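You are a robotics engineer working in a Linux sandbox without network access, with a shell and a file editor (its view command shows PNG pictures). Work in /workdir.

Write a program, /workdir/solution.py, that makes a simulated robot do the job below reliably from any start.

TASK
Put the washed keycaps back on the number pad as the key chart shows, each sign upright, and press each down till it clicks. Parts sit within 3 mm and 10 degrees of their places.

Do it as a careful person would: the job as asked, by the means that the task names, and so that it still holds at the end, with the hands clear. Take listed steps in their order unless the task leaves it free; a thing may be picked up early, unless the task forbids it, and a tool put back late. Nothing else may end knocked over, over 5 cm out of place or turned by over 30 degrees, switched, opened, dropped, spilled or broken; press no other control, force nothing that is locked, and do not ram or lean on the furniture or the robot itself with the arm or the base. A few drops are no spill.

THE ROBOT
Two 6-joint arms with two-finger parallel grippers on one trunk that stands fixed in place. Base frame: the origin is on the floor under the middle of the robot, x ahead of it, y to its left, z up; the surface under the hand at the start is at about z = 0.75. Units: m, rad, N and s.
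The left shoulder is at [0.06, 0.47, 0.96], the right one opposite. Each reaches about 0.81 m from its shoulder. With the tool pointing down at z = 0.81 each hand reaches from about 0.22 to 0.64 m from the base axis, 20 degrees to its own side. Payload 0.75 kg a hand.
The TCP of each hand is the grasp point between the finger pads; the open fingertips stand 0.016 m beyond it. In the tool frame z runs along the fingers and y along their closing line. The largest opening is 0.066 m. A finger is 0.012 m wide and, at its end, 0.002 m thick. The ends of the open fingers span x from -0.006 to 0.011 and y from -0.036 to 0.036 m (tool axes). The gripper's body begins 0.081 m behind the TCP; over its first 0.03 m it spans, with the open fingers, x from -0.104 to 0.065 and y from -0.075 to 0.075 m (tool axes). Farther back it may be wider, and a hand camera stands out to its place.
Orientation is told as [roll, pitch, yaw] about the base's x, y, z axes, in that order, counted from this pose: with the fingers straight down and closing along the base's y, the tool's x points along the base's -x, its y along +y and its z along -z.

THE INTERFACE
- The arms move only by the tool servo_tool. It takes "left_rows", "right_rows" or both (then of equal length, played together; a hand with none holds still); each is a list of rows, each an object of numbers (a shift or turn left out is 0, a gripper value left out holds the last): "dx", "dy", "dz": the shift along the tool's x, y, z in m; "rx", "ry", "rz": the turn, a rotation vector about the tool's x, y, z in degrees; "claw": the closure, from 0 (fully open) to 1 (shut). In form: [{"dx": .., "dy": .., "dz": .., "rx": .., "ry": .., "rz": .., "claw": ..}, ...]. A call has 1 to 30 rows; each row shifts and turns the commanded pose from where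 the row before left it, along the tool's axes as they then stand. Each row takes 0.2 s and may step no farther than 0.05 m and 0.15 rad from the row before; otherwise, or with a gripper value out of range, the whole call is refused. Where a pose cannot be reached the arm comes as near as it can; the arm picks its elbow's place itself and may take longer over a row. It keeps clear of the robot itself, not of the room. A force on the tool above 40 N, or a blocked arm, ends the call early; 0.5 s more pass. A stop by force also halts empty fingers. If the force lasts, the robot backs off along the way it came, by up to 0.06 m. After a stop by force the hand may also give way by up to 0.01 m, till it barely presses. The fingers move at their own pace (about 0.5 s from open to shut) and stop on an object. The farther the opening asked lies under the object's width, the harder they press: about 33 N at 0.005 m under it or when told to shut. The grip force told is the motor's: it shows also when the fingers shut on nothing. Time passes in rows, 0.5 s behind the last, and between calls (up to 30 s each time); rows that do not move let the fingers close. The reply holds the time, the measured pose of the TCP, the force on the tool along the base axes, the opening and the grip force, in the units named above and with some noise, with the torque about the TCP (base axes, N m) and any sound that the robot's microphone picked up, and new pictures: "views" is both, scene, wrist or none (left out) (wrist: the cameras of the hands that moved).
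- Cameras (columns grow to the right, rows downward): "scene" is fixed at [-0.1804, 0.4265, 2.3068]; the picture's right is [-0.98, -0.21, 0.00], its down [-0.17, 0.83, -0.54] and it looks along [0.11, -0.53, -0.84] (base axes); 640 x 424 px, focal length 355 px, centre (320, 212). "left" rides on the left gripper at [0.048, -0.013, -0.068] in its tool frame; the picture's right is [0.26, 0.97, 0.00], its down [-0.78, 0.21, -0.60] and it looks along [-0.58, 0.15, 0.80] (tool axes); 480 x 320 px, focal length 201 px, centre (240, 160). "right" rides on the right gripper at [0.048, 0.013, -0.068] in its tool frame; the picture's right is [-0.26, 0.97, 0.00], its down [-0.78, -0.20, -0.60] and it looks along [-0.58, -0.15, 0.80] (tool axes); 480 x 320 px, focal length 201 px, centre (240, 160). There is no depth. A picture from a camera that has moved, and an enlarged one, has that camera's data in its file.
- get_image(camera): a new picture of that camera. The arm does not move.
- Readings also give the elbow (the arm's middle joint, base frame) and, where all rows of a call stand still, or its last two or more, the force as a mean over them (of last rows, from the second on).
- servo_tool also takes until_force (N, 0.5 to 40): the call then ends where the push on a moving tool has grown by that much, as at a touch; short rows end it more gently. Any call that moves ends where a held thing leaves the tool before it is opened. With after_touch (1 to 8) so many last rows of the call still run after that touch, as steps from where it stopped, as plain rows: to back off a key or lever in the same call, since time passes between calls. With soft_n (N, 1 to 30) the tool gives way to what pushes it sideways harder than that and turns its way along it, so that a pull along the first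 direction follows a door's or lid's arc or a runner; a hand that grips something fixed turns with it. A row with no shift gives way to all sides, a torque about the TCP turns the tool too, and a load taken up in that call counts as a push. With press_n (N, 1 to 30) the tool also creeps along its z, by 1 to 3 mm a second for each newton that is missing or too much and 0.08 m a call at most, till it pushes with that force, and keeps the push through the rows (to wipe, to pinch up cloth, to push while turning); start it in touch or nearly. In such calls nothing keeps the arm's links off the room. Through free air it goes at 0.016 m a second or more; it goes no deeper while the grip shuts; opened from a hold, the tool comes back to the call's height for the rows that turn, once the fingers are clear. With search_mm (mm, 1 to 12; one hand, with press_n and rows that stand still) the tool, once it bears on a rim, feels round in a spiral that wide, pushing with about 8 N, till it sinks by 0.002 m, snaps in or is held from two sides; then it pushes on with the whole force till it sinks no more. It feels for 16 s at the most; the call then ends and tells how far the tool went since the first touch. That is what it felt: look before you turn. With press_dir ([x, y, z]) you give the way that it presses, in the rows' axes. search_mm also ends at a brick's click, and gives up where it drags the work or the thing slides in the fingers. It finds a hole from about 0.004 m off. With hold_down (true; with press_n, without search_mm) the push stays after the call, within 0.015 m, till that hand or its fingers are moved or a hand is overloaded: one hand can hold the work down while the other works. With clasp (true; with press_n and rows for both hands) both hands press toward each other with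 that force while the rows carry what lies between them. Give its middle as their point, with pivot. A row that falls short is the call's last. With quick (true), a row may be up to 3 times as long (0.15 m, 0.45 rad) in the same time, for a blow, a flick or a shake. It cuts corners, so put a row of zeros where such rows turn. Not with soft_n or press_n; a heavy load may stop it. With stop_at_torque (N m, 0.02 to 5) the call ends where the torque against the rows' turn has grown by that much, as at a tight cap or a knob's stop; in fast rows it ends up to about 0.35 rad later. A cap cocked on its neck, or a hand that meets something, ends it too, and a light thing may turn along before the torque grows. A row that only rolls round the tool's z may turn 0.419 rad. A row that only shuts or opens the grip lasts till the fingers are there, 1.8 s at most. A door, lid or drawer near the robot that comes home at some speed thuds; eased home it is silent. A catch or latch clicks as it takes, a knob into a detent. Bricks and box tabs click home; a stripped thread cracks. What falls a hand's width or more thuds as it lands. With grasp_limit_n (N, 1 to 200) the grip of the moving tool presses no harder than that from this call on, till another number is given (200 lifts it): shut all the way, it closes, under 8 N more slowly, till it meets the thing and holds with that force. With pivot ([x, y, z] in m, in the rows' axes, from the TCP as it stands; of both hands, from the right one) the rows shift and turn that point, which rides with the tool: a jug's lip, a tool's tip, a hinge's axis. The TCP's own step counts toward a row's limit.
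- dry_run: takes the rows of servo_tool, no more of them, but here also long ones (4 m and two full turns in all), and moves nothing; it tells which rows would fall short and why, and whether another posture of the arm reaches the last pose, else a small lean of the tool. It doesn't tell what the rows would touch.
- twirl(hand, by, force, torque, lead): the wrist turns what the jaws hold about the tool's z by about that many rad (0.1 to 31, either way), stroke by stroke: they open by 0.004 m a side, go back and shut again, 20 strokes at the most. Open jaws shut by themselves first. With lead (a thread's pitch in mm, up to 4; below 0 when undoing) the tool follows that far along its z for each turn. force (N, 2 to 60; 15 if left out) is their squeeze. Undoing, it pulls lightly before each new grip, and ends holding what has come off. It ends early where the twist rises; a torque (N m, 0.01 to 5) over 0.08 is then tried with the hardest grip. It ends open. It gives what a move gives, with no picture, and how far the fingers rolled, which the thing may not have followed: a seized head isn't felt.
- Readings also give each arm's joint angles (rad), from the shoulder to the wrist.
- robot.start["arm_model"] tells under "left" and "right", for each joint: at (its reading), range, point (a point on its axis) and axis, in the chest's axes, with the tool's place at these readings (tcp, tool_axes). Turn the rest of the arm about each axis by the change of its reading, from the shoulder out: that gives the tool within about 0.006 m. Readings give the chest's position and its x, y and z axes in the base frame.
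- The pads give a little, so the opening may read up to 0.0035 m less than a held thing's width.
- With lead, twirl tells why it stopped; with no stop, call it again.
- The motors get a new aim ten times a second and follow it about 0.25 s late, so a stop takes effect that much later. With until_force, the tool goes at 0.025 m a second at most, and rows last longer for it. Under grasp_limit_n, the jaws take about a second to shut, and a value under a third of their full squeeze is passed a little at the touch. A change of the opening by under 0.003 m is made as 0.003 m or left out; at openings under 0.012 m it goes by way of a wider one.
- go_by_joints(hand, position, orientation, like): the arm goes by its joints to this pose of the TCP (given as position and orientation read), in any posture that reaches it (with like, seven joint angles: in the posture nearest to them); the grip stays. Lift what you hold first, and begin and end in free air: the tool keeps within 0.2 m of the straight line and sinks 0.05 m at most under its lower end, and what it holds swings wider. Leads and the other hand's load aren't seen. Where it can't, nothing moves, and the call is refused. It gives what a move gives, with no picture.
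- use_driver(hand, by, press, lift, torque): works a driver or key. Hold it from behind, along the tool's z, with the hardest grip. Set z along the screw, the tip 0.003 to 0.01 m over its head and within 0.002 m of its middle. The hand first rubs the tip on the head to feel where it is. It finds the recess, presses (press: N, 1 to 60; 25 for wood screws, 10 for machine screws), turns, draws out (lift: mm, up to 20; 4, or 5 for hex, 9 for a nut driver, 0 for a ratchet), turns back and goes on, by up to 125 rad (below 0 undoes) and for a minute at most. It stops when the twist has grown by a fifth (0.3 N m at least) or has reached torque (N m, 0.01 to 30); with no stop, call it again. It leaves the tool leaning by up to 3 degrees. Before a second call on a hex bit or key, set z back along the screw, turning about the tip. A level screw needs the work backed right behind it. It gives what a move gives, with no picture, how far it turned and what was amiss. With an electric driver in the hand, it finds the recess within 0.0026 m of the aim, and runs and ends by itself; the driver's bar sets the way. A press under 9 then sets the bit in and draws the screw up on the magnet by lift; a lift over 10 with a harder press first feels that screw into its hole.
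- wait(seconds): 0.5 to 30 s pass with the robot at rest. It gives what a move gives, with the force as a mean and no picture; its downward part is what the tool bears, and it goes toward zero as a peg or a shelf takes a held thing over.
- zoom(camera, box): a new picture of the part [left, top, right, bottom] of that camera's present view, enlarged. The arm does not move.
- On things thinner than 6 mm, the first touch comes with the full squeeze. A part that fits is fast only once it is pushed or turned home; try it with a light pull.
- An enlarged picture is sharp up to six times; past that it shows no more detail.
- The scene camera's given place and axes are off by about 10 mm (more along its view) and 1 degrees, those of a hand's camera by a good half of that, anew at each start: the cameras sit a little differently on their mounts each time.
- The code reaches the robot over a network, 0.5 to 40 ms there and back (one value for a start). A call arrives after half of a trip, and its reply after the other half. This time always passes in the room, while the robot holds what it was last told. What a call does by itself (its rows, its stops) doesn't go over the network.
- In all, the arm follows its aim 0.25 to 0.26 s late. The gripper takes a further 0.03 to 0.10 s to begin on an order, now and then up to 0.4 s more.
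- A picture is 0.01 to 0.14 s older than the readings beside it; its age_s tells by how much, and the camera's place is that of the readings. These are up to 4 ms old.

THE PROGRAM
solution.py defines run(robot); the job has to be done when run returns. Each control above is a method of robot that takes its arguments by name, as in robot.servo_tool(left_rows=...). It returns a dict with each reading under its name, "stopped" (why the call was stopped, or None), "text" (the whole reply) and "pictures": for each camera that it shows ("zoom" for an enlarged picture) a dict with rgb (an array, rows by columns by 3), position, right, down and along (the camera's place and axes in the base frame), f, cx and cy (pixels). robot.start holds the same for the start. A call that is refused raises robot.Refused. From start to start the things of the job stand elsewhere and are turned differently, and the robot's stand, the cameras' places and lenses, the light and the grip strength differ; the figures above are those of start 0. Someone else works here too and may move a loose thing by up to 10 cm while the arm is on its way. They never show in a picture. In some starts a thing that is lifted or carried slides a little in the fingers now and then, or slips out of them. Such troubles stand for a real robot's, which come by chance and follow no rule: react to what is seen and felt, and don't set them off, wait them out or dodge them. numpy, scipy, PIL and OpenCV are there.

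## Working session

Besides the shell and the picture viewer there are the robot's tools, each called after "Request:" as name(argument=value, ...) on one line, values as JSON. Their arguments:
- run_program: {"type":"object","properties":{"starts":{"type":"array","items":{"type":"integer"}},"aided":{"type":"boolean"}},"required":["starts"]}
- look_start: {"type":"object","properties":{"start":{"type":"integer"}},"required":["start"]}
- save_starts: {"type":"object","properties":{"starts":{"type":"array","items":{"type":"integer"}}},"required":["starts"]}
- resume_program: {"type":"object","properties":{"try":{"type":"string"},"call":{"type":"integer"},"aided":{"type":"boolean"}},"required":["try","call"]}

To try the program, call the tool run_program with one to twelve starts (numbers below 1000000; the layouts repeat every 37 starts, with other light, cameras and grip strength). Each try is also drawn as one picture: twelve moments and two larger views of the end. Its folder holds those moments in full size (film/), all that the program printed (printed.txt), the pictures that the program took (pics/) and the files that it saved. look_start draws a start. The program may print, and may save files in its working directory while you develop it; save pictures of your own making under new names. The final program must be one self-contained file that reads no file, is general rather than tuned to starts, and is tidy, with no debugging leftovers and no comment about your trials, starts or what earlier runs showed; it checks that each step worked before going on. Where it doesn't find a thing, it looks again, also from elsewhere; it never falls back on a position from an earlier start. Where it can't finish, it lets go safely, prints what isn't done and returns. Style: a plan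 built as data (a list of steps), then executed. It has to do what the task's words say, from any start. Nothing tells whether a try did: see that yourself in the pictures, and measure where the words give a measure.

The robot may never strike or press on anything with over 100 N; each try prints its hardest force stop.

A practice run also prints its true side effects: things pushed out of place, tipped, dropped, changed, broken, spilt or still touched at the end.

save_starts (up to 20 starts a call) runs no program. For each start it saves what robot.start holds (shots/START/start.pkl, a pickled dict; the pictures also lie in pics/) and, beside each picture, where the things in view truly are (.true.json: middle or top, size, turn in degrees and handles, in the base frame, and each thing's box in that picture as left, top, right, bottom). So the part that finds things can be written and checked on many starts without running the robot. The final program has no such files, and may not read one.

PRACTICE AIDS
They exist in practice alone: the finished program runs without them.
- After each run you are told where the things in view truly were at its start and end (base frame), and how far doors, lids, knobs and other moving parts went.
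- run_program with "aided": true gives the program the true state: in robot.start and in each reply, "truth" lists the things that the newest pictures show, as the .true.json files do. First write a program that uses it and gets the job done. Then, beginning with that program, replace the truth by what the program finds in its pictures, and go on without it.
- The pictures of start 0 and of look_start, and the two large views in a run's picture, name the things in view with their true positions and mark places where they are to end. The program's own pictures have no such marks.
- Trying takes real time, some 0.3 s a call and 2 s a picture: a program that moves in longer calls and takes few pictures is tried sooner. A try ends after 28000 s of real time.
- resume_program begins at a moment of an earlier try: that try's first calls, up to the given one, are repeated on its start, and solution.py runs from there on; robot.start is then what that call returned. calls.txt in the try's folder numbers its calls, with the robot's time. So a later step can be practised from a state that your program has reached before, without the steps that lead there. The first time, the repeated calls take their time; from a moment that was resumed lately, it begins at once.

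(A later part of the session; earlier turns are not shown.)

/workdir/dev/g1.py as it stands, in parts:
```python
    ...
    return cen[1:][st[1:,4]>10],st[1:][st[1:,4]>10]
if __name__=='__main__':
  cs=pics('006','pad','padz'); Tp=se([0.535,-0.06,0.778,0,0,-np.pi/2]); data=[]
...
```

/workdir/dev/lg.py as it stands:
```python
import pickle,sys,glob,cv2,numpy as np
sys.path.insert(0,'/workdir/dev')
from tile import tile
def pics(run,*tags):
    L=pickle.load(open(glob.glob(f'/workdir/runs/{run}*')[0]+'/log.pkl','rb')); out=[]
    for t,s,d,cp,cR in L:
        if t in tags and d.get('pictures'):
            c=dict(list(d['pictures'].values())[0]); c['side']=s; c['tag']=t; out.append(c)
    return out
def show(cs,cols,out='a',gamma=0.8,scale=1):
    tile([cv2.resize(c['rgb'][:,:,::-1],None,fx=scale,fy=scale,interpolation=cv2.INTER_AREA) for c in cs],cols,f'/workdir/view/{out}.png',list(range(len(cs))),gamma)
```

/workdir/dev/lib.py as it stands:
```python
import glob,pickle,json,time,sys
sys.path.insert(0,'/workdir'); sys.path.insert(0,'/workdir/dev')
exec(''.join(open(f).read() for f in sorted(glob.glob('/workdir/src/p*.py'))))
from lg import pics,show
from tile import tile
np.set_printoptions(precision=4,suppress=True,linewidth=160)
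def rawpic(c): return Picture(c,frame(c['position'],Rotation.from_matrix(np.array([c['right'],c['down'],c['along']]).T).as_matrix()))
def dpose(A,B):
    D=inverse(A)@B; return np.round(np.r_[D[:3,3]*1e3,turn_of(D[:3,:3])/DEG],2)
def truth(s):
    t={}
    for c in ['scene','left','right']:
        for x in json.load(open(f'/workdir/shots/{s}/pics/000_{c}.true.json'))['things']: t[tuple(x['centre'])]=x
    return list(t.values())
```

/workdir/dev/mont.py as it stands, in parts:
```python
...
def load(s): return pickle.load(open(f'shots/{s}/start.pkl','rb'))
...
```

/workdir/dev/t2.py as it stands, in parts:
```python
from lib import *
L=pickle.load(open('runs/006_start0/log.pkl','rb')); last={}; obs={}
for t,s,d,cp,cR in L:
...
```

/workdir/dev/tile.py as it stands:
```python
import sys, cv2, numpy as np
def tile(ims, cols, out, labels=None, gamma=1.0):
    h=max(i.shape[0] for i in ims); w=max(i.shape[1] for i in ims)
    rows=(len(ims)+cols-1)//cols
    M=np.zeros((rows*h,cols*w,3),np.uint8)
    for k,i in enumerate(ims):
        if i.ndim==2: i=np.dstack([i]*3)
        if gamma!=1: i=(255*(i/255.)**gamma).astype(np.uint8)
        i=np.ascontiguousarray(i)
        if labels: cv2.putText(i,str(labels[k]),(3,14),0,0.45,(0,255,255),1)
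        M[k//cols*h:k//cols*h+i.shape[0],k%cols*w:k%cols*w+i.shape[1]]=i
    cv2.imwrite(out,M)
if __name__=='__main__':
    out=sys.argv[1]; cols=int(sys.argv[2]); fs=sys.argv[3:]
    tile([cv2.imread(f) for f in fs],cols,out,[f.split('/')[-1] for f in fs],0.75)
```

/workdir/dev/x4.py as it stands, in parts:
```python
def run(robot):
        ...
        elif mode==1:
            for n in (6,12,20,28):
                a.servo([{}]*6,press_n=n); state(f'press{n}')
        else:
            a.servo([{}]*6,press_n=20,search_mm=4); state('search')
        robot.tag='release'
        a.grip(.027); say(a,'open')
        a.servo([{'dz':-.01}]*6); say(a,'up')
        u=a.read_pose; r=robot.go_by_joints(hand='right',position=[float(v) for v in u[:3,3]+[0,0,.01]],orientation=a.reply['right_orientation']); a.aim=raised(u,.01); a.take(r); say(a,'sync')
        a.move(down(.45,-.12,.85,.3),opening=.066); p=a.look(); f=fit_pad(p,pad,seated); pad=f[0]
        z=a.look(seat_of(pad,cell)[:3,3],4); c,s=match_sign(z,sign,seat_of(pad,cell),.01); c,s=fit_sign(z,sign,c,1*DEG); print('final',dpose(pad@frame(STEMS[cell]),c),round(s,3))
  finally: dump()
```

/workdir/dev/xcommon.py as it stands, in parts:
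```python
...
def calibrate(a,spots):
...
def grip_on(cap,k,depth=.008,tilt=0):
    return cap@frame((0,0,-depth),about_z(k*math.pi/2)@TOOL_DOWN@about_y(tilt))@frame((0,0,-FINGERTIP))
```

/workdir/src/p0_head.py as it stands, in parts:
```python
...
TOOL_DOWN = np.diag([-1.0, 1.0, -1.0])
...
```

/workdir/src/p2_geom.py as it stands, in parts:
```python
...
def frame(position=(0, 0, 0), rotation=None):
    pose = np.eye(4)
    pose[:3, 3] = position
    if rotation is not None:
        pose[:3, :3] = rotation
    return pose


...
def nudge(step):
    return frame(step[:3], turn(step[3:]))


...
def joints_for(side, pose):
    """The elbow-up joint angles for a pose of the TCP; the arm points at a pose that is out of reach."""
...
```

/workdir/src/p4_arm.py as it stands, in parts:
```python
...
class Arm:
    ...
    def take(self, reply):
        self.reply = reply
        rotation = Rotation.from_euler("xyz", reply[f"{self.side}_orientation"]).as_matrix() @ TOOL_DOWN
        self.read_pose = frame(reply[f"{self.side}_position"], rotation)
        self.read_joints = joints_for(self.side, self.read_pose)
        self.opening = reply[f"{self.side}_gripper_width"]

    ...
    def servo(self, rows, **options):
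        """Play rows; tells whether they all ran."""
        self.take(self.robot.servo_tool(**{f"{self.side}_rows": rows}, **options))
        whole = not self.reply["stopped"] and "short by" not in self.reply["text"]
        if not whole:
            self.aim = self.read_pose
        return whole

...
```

```bash
cd /workdir; head -c 6200 runs/007_start0/printed.txt | sed 's/stops so far: 1, the hardest at 46 N//'; python3 -c "
from dev.lg import *
a=pics('007','held','press','release'); print(len(a))
show([a[i] for i in (0,1,2,7,8,13,14,15,18,19,20,21)],4,'a',scale=.8)
"
```

```text
tips [ 2.15 -1.56  1.03] pad True
tips None pad True
tips [ 2.22 -1.59  0.9 ] pad True
bias [-0.    0.28 -0.52 -0.64 -2.07 -0.04]
pad [550.95 -58.5  776.89] [0.12 0.1 ] -89.88999305001562
pad [552.28 -59.62 776.21] [-0.14 -0.1 ] -89.84328798134804
pad [551.84 -61.45 777.36] [ 0.12 -0.02] -89.94256615900125
DEL [ 463.44 -226.34  770.91] 161.18150643249513
 err [-2.   1.7 -1.1 -0.5 -0.4  0.1]
 cap [ 463.33 -229.86  771.3 ] 0.989
 err [ 1.  -0.9  0.4  0.2  0.1 -0.4]
 cap [ 463.38 -230.17  771.6 ] 0.982
 err [ 1.1 -0.8  2.   0.3  0.2  0. ]
shut z 777.3 F [-1.2, -0.5, 3.5] w 21.3 e [ 2. -8. -6. 12.  6. -6.] 
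 held [-0.1  0.3  4.2  0.4 -0.1 -0.1] 0.925
 hover 0.025 11 pad [548.24 -57.66 777.  ] rel [ 3.7  3.2 21.2 -0.   0.2  0.2]
 hover 0.012 8 pad [548.14 -57.51 776.81] rel [ 1.5 -1.4  8.5 -0.7 -0.7 -0.4]
 hover 0.003 10 pad [548.05 -57.85 776.96] rel [-2.7  2.5  7.5  0.5 -0.1  0.3]
 hover 0.003 8 pad [547.88 -57.76 776.75] rel [ 0.7  0.4 -1.5  0.1 -0.  -0. ]
 hover 0.003 9 pad [548.1  -57.52 776.87] rel [-0.2  1.7  4.   0.3 -0.1 -0.3]
h0 z 799.6 F [3.6, 2.9, 3.8] w 21.3 e [ -1.   2. -28.  -0.  11.   5.] 
    rel [-3.3  0.6 18.2  0.3 -1.  -0.2] 0.9 slip [-0.3  0.1 -0.5  0.2 -1.3 -0.1] pad [548.09 -57.97 777.04]
h-0.004 z 795.3 F [4.5, 2.8, 5.3] w 21.3 e [ -2.  -5. -14.  -4.   7.   4.] 
    rel [-0.8  0.4 13.8  0.5 -1.1 -0.2] 0.9 slip [-0.3  0.1 -0.4  0.3 -1.3 -0. ] pad [548.25 -57.79 776.83]
h-0.008 z 795.0 F [2.3, -0.6, 9.1] w 21.3 e [ -2. -11. -14.  -4.  11.   4.] 
    rel [-0.8  0.5 13.6  0.5 -1.1 -0.1] 0.9 slip [-0.3  0.  -0.4  0.3 -1.3 -0. ] pad [548.3  -57.71 776.81]
h-0.013 z 793.9 F [-3.9, -6.9, 13.4] w 21.3 e [ -2. -17. -16.  -5.  20.   4.] heard: snap
    rel [-0.4  0.5 12.6  0.6 -1.1 -0.1] 0.9 slip [-0.3  0.  -0.4  0.3 -1.3 -0. ] pad [548.44 -57.93 776.87]
h-0.02 z 793.9 F [1.5, -0.1, 23.2] w 21.3 e [ -3. -32. -10.  -5.  25.   4.] 
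    rel [-0.3  0.4 12.5  0.8 -1.3 -0.2] 0.9 slip [-0.3  0.  -0.4  0.2 -1.6 -0.1] pad [548.64 -57.75 776.88]
h-0.03 z 793.8 F [-13.4, -14.4, 29.2] w 21.3 e [ -3. -48. -13.  -4.  41.   4.] 
    rel [-0.3  0.2 12.6  1.  -1.8 -0.2] 0.9 slip [-0.3 -0.  -0.3  0.3 -2.4 -0.2] pad [548.9  -57.56 776.69]
h-0.04 z 792.4 F [3.6, 4.3, 4.5] w 21.3 e [0. 0. 0. 0. 0. 0.]  | stopped in row 2 (right hand): the force on the tool passed its limit at 46 N (the readings are from after the stop); the commanded pose is now the measured one
    rel [-0.5  0.3 12.4  1.3 -2.5 -0.2] 0.89 slip [ 0.3 -0.   1.1  0.5 -3.4 -0.2] pad [548.36 -57.44 776.78]
open z 792.4 F [5.5, 5.4, 0.5] w 27.0 e [-0. -2.  3.  1. -4. -1.] 
up z 833.8 F [-1.9, -0.7, -5.1] w 27.0 e [ -3. -27. -87.  -0. 145.   0.] 
sync z 836.0 F [-15.8, -14.7, -1.2] w 27.0 e [-0.  9.  9. -1. -1. -2.] 
final [-0.6  1.4 11.6  0.5  0.2  0.3] 0.963
3 [ 508.92 -299.19  771.81] 98.20817329589562
 err [-0.4 -1.6  3.4  0.  -0.1 -0.5]
 cap [ 505.03 -304.46  771.65] 0.992
 err [ 0.6 -2.5  2.4  0.3 -0.2 -0.1]
 cap [ 505.22 -304.37  772.71] 0.968
 err [-1.1 -1.1  1.4  0.6 -0.  -0.1]
shut z 779.4 F [-2.6, -1.0, 3.5] w 21.3 e [ 1.  8.  8.  3. -1. -6.] 
 held [ 1.1  0.1  1.7  1.7  1.1 -0.5] 0.925
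 hover 0.025 7 pad [548.74 -56.67 776.65] rel [ 14.3 -10.4   1.4  -1.2  -1.4  -0.3]
 hover 0.012 7 pad [548.28 -57.16 776.83] rel [ 14.6 -10.4   1.6  -1.4  -1.4  -0.6]
 hover 0.003 7 pad [548.02 -57.71 776.79] rel [ 14.3 -10.2   1.3  -1.2  -1.2  -0.1]
 hover 0.003 7 pad [547.65 -57.88 776.93] rel [ 14.4 -10.3   1.3  -1.1  -1.1  -0.3]
 hover 0.003 7 pad [547.85 -57.69 777.01] rel [ 14.4 -10.4   1.5  -1.2  -1.2  -0.5]
press6 z 805.4 F [0.8, -6.3, 6.4] w 21.3 e [ -19. -103.  155.  -15.  -75.   -3.] 
    rel [ 14.6 -10.6  22.2  -2.8  -0.7   0.6] 0.9 slip [ 0.3 -0.1  0.6 -1.4  0.6  1.2] pad [547.73 -57.57 777.14]
press12 z 805.1 F [15.4, 5.8, 15.7] w 21.3 e [ -19. -113.  175.  -14.  -86.   -1.] 
    rel [ 14.6 -10.6  22.3  -2.7  -0.6   0.6] 0.89 slip [ 0.4 -0.1  0.7 -1.5  0.6  1.2] pad [547.41 -57.91 776.83]
press20 z 805.1 F [14.7, 4.0, 22.2] w 21.3 e [ -19. -127.  203.  -16. -106.   -4.] 
    rel [ 14.5 -10.4  22.2  -2.5  -0.4   0.8] 0.89 slip [ 0.4 -0.1  0.7 -1.6  0.6  1.2] pad [547.36 -58.12 776.99]
press28 z 805.1 F [13.1, 4.1, 29.2] w 21.3 e [ -19. -153.  255.  -17. -143.   -9.] 
    rel [ 14.2 -10.2  22.2  -1.9  -0.2   1. ] 0.89 slip [ 0.4 -0.2  0.7 -1.4  0.5  1.3] pad [547.44 -58.14 777.01]
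open z 805.3 F [-9.8, -16.7, 22.3] w 27.0 e [ -21. -148.  242.  -18. -144.   -7.] 
up z 806.5 F [10.5, 5.0, 2.1] w 28.1 e [0. 0. 0. 0. 0. 0.] right hand out of reach, approached as far as the arm can: row 5 (row 5: joint 2 at its end (1 is at the shoulder); short by 0.01 m and 0.0 rad) | 
sync z 805.6 F [6.3, 3.6, 0.1] w 27.7 e [ -3. -12.  62.  -5. -43.  -3.] 
final [-2.7 -9.8 13.   0.   0.   0. ] 0.0
ENT [ 397.63 -293.23  772.26] 85.58244053178315
 err [-11.6   7.6  -0.2  -0.8  -0.9  -0.3]
 cap [ 398.27 -295.56  772.5 ] 0.985
 err [ 2.3 -0.8  3.5  0.2  0.5  0.4]
 cap [ 398.16 -295.33  772.14] 0.982
 err [ 1.  -0.5  1.2  0.1  0.2  0.4]
shut z 778.5 F [4.0, 1.4, 3.0] w 21.3 e [ 1. -0.  6. -1. -6.  8.] 
 held [-0.1 -0.2  2.9  1.2  0.3  0. ] 0.946
 hover 0.025 6 pad [538.59 -62.63 777.  ] rel [-0.8  3.9 19.3 -0.9  0.2  0.2]
 hover 0.012 6 pad [538.44 -61.87 775.84] rel [ 1.1  0.3 10.4  0.4 -0.1 -0.6]
 hover 0.003 6 pad [538.92 -62.29 776.63] rel [-2.9  3.6 10.1  0.7  0.8  0.1]
 hover 0.003 6 pad [538.66 -62.79 776.48] rel [-2.7  3.3  9.1  0.4  0.9 -0.4]
 hover 0.003 5 pad [538.67 -62.51 776.38] rel [ 1.3  4.   6.2  0.8  0.2 -0.1]
search z 796.1 F [-4.7, -3.3, 1.8] w 21.3 e [0. 0. 0. 0. 0. 0.] the right tool went since the first touch: [-0.0034, 0.0012, -0.0117] | heard: snap |  | stopped in row 6 (right hand): it sank and bears again, or is held from two sides; 33
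```

View /workdir/view/a.png

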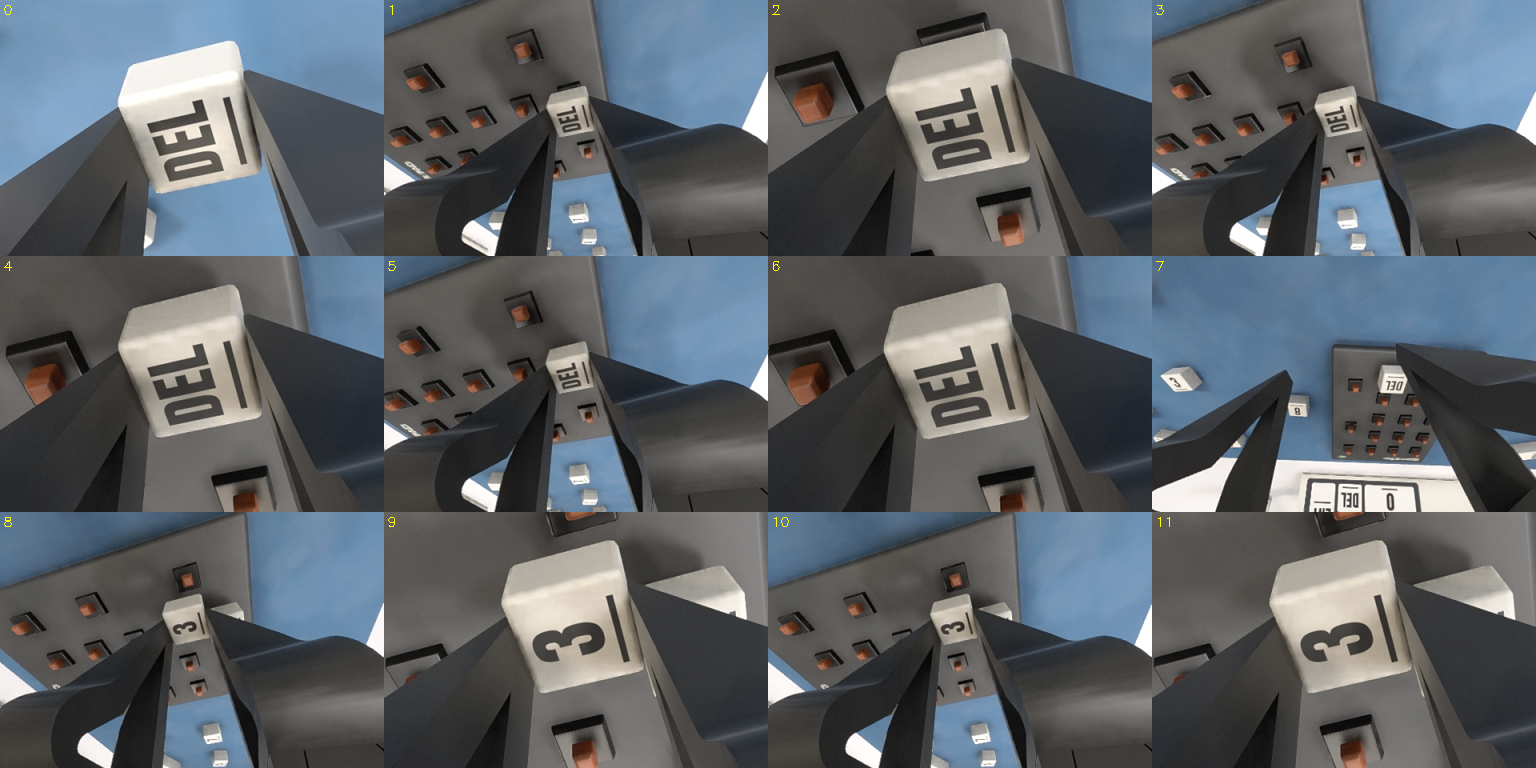

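```bash
cd /workdir
cat > dev/a4.py <<'E'
from lib import *
def replay(run,side='right'):
    L=pickle.load(open(glob.glob(f'runs/{run}*')[0]+'/log.pkl','rb')); st=pickle.load(open(f"shots/{int(glob.glob(f'runs/{run}*')[0].split('start')[1])%37}/start.pkl",'rb'))
    rp=lambda d:frame(d[side+'_position'],Rotation.from_euler('xyz',d[side+'_orientation']).as_matrix()@TOOL_DOWN)
    aim=rp(st); out=[]
    for t,n,d,k,_ in L:
        if n=='servo_tool' and side+'_rows' in k:
            for r in k[side+'_rows']: aim=aim@nudge(np.r_[[r.get(a,0) for a in('dx','dy','dz')],np.radians([r.get(a,0) for a in('rx','ry','rz')])])
            if d['stopped']: aim=rp(d)
            out.append((t,joints_for(side,aim),joints_for(side,rp(d)),d,k))
        if n=='go_by_joints': aim=frame(k['position'],Rotation.from_euler('xyz',k['orientation']).as_matrix()@TOOL_DOWN)
    return out
if __name__=='__main__':
  o=replay('007'); 
  for a,b in list(zip(o,o[1:]))[:21]+list(zip(o,o[1:]))[-19:-4]:
    print(f'{b[0]:6s}',f"{len(b[4]['right_rows']):2d}",' | '.join(f'{1e3*(b[1][j]-a[1][j]):4.0f} {1e3*(b[2][j]-a[2][j]):4.0f} {1e3*(b[2][j]-b[1][j]):3.0f}' for j in range(5)),np.round(b[2][[1,2,4]],2))
E
python3 dev/a4.py
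```

```text
        6   -0   -4   2 |  355  349 -12 | -432 -403  13 |   -8   -3   8 |   70   50  -8 [0.63 1.26 1.24]
        7  131  129   0 |   49   50 -11 | -190 -190  12 |   -3   -9   2 |  143  144  -6 [0.68 1.07 1.39]
read    9 -273 -269   4 | -246 -207  28 |  528  504 -11 |   17   22   7 | -274 -262   7 [0.48 1.58 1.13]
read    4   -1   -1   3 |   90   51 -12 |   27   29  -9 |   -3    1  11 |  -75  -75   7 [0.53 1.61 1.05]
pick   10  -15  -15   2 |   74   73 -12 |  -75  -57   9 |   -4   -8   8 |  -21  -28   1 [0.6  1.55 1.02]
pick    3   -6   -5   3 |   27   26 -13 |   39   24  -7 |    0   -0   7 |  -39  -35   5 [0.63 1.57 0.99]
pick    5   -1   -0   4 |   25   30  -8 |    1    1  -6 |    1   -1   6 |  -30  -28   6 [0.66 1.57 0.96]
pick    1    0   -3   2 |    0    1  -8 |    0   -1  -6 |    0    6  12 |    0    0   6 [0.66 1.57 0.96]
pick    4    0    0   2 | -130  -96  27 |  -40  -25   9 |   -0   -3  10 |  130  119  -5 [0.56 1.55 1.08]
hover  17  210  206  -2 |  447  406 -14 | -821 -810  20 |   10    4   3 |  411  404 -12 [0.97 0.74 1.48]
hover   4    0    1  -1 |   16   23  -6 |   41   15  -6 |    1    1   3 |  -48  -34   2 [0.99 0.75 1.45]
hover   4   10    9  -2 |   17   22  -2 |    2    0  -8 |   -7   -3   8 |  -18   -6  15 [1.01 0.75 1.44]
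hover   3    1    1  -2 |   -1    0  -0 |   20    3 -25 |    1   -3   4 |  -36  -33  18 [1.01 0.76 1.41]
hover   3   -8   -2   4 |  -38    0  38 |   28   31 -22 |    8    1  -3 |  -18  -21  15 [1.01 0.79 1.39]
hover   3    1   -1   2 |   -1   -0  39 |  -43  -20   1 |    1    2  -3 |   32   19   1 [1.01 0.77 1.41]
press   2    5    2  -1 |   44    6   2 |   35    6 -28 |    4    7  -0 |  -28  -18  11 [1.02 0.77 1.39]
press   2    0   -1  -2 |    5   -1  -5 |    3   17 -14 |    0   -4  -4 |   -8  -13   7 [1.02 0.79 1.38]
press   2    0    0  -2 |    5   -1 -11 |    3    3 -14 |    0   -1  -4 |   -8   -4  11 [1.02 0.79 1.37]
press   2    0   -0  -2 |    7    2 -17 |    3    1 -16 |    0   -1  -5 |  -10   -2  20 [1.02 0.79 1.37]
press   2    0   -0  -3 |   10   -5 -32 |    3    9 -10 |    0    0  -5 |  -14   -9  25 [1.02 0.8  1.36]
press   2    0   -0  -3 |   16   -0 -48 |    3    1 -13 |    0    1  -4 |  -19   -3  41 [1.02 0.8  1.36]
release  6   -3    9  -9 |  -74   88  14 |  -43 -179 107 |    0    9 -10 |  117  138 -122 [1.24 0.31 1.73]
release 13   22   29  -2 | -568 -539  43 | 1008  905   4 |  -16   -4   2 | -585 -460   3 [0.71 1.21 1.27]
read    9 -253 -252  -1 | -477 -490  29 |  773  776   6 |   -2   -3   1 | -300 -309  -6 [0.22 1.99 0.96]
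read    4   10    8  -3 |  165  140   4 |   25   14  -5 |    0   -1  -0 |  -86  -75   4 [0.36 2.   0.89]
pick    7  -24  -21  -1 |   37   35   2 |  -94  -71  18 |    1    6   5 |  -41  -45  -1 [0.39 1.93 0.84]
pick    3   -6   -5   0 |   25   23   0 |   71   55   2 |   -1   -3   3 |  -47  -48  -1 [0.41 1.99 0.79]
pick    4    0    0   0 |   29   28  -0 |    1    1   3 |   -1   -3   2 |  -36  -34   0 [0.44 1.99 0.76]
pick    1    0    0   1 |    0   -0  -0 |    0    3   6 |    0   -3  -1 |    0   -6  -6 [0.44 1.99 0.75]
pick    4   -0    0   1 | -153 -117  35 |  -53  -38  21 |    0    1  -1 |  196  189 -12 [0.32 1.95 0.94]
hover  28  214  211  -1 |  624  583  -6 | -1115 -1095  41 |   26   27   1 |  525  516 -22 [0.91 0.86 1.46]
hover   4   -5   -2   3 |   19   23  -2 |   45   19  15 |  -16  -12   4 |  -67  -50  -5 [0.93 0.88 1.41]
hover   3   14    5  -6 |  -56  -14  40 |   67   62   9 |   -9  -11   3 |  -56  -59  -8 [0.92 0.94 1.35]
hover   3    0    1  -5 |   56    6 -10 |  -28  -12  24 |   18    3 -12 |  -11  -11  -8 [0.92 0.92 1.34]
hover   3    1   -2  -8 |    1   -0 -12 |   32    4  -3 |    0    5  -7 |   -4   -2  -7 [0.92 0.93 1.34]
hover   3   -0   -1  -9 |    1   -3 -15 |   15   16  -2 |  -15  -14  -7 |   -6  -10 -11 [0.92 0.94 1.33]
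```

```bash
cd /workdir; ls; ls src dev; cat src/p0_head.py src/p2_geom.py
```

```text
dev
pics
runs
shots
solution.py
src
start0
view
dev:
a2.py
a3.py
a4.py
build.sh
capviews.pkl
g1.py
g2.py
g3.py
lg.py
lib.py
mksigns.py
mont.py
padviews.pkl
polys.pkl
skimg.py
t1.py
t2.py
tile.py
x1.py
x2.py
x3.py
x4.py
xcommon.py
xlib.py

src:
p0_head.py
p1_signs.py
p2_geom.py
p3_vision.py
p4_arm.py
"""Put the washed keycaps back on the number pad as the key chart shows."""
import functools
import itertools
import math

import cv2
import numpy as np
from scipy.optimize import least_squares
from scipy.spatial.transform import Rotation

MM = 0.001
DEG = math.pi / 180
UP = np.array([0.0, 0.0, 1.0])

# The arms: shoulders, link lengths and the hand's tool frame when it points straight down.
SHOULDER = {"left": np.array([0.06, 0.47, 0.96]), "right": np.array([0.06, -0.47, 0.96])}
UPPER_ARM, ELBOW_BEND = math.hypot(0.05955, 0.3), math.atan2(0.05955, 0.3)
FOREARM, HAND = 0.3, 0.1998
TOOL_DOWN = np.diag([-1.0, 1.0, -1.0])
FINGERTIP = 16 * MM
FULL_OPENING = 66 * MM

# The things. A cap's frame lies in the middle of its top, with y toward the top of its sign.
# The pad's frame lies in the middle of its stems, with y toward the top row.
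BOARD_Z = 0.756
CAP_WIDTH, CAP_HEIGHT, PITCH = 22 * MM, 16 * MM, 33 * MM
PAD_Z = BOARD_Z + 20.8 * MM
STEM_TOP, SEATED_TOP = 4.2 * MM, 13 * MM
PAD_OUTLINE = np.array([[-75, -90], [75, -90], [75, 106], [-75, 106]]) * MM
CELLS = [(column, row) for row in range(4) for column in range(3)] + [(3, 0), (3, 1.5), (3, 3.5), (0.5, 4), (2, 4)]
STEMS = np.array([[(column - 1.5) * PITCH, (2 - row) * PITCH, 0.0] for column, row in CELLS])
LONG_CAPS = {"0": (1, 0), "+": (0, 1), "ENT": (0, 1)}


# ---------------------------------------------------------------- geometry

def frame(position=(0, 0, 0), rotation=None):
    pose = np.eye(4)
    pose[:3, 3] = position
    if rotation is not None:
        pose[:3, :3] = rotation
    return pose


def turn(vector):
    return Rotation.from_rotvec(np.array(vector, float)).as_matrix()


def turn_of(rotation):
    return Rotation.from_matrix(rotation).as_rotvec()


def about_y(angle):
    c, s = math.cos(angle), math.sin(angle)
    return np.array([[c, 0, s], [0, 1, 0], [-s, 0, c]])


def about_z(angle):
    c, s = math.cos(angle), math.sin(angle)
    return np.array([[c, -s, 0], [s, c, 0], [0, 0, 1]])


def nudge(step):
    return frame(step[:3], turn(step[3:]))


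def inverse(pose):
    return frame(-pose[:3, :3].T @ pose[:3, 3], pose[:3, :3].T)


def carry(pose, points):
    return np.asarray(points) @ pose[:3, :3].T + pose[:3, 3]


def level(x, y, z, yaw):
    return frame((x, y, z), about_z(yaw))


def yaw_of(pose):
    return math.atan2(pose[1, 0] - pose[0, 1], pose[0, 0] + pose[1, 1])


def wrap(angle):
    return (angle + math.pi) % (2 * math.pi) - math.pi


def raised(pose, height):
    return frame(UP * height) @ pose


def length(vector):
    return float(np.linalg.norm(vector))


def tool_pose(side, joints):
    """The TCP's pose at these joint angles (waist and rolls counted as on the right arm)."""
    waist = about_z(joints[0])
    forearm = waist @ about_y(joints[1] + joints[2])
    tool = forearm @ about_z(joints[3]) @ about_y(joints[4]) @ about_z(joints[5])
    elbow = SHOULDER[side] + (waist @ about_y(joints[1] + ELBOW_BEND))[:, 2] * UPPER_ARM
    return frame(elbow + forearm[:, 2] * FOREARM + tool[:, 2] * HAND, tool)


def stretch(side, pose):
    """The distance from the shoulder to the wrist with the TCP at this pose."""
    return length(pose[:3, 3] - HAND * pose[:3, 2] - SHOULDER[side])


def joints_for(side, pose):
    """The elbow-up joint angles for a pose of the TCP; the arm points at a pose that is out of reach."""
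    wrist = pose[:3, 3] - HAND * pose[:3, 2] - SHOULDER[side]
    span = min(max(length(wrist), 0.05), UPPER_ARM + FOREARM - 1e-6)
    waist = math.atan2(wrist[1], wrist[0])
    slope = math.atan2(length(wrist[:2]), wrist[2])
    upper = slope - math.acos((UPPER_ARM ** 2 + span ** 2 - FOREARM ** 2) / (2 * UPPER_ARM * span))
    lower = slope + math.acos((FOREARM ** 2 + span ** 2 - UPPER_ARM ** 2) / (2 * FOREARM * span))
    hand = (about_z(waist) @ about_y(lower)).T @ pose[:3, :3]
    return np.array([waist, upper - ELBOW_BEND, lower - upper + ELBOW_BEND, math.atan2(hand[1, 2], hand[0, 2]),
                     math.acos(np.clip(hand[2, 2], -1, 1)), math.atan2(hand[2, 1], -hand[2, 0])])


def half_size(sign):
    return (CAP_WIDTH + PITCH * np.array(LONG_CAPS.get(sign, (0, 0)))) / 2


def box_corners(half, low, high):
    return np.array([[a * half[0], b * half[1], z] for z in (low, high)
                     for a, b in ((-1, -1), (1, -1), (1, 1), (-1, 1))])
```

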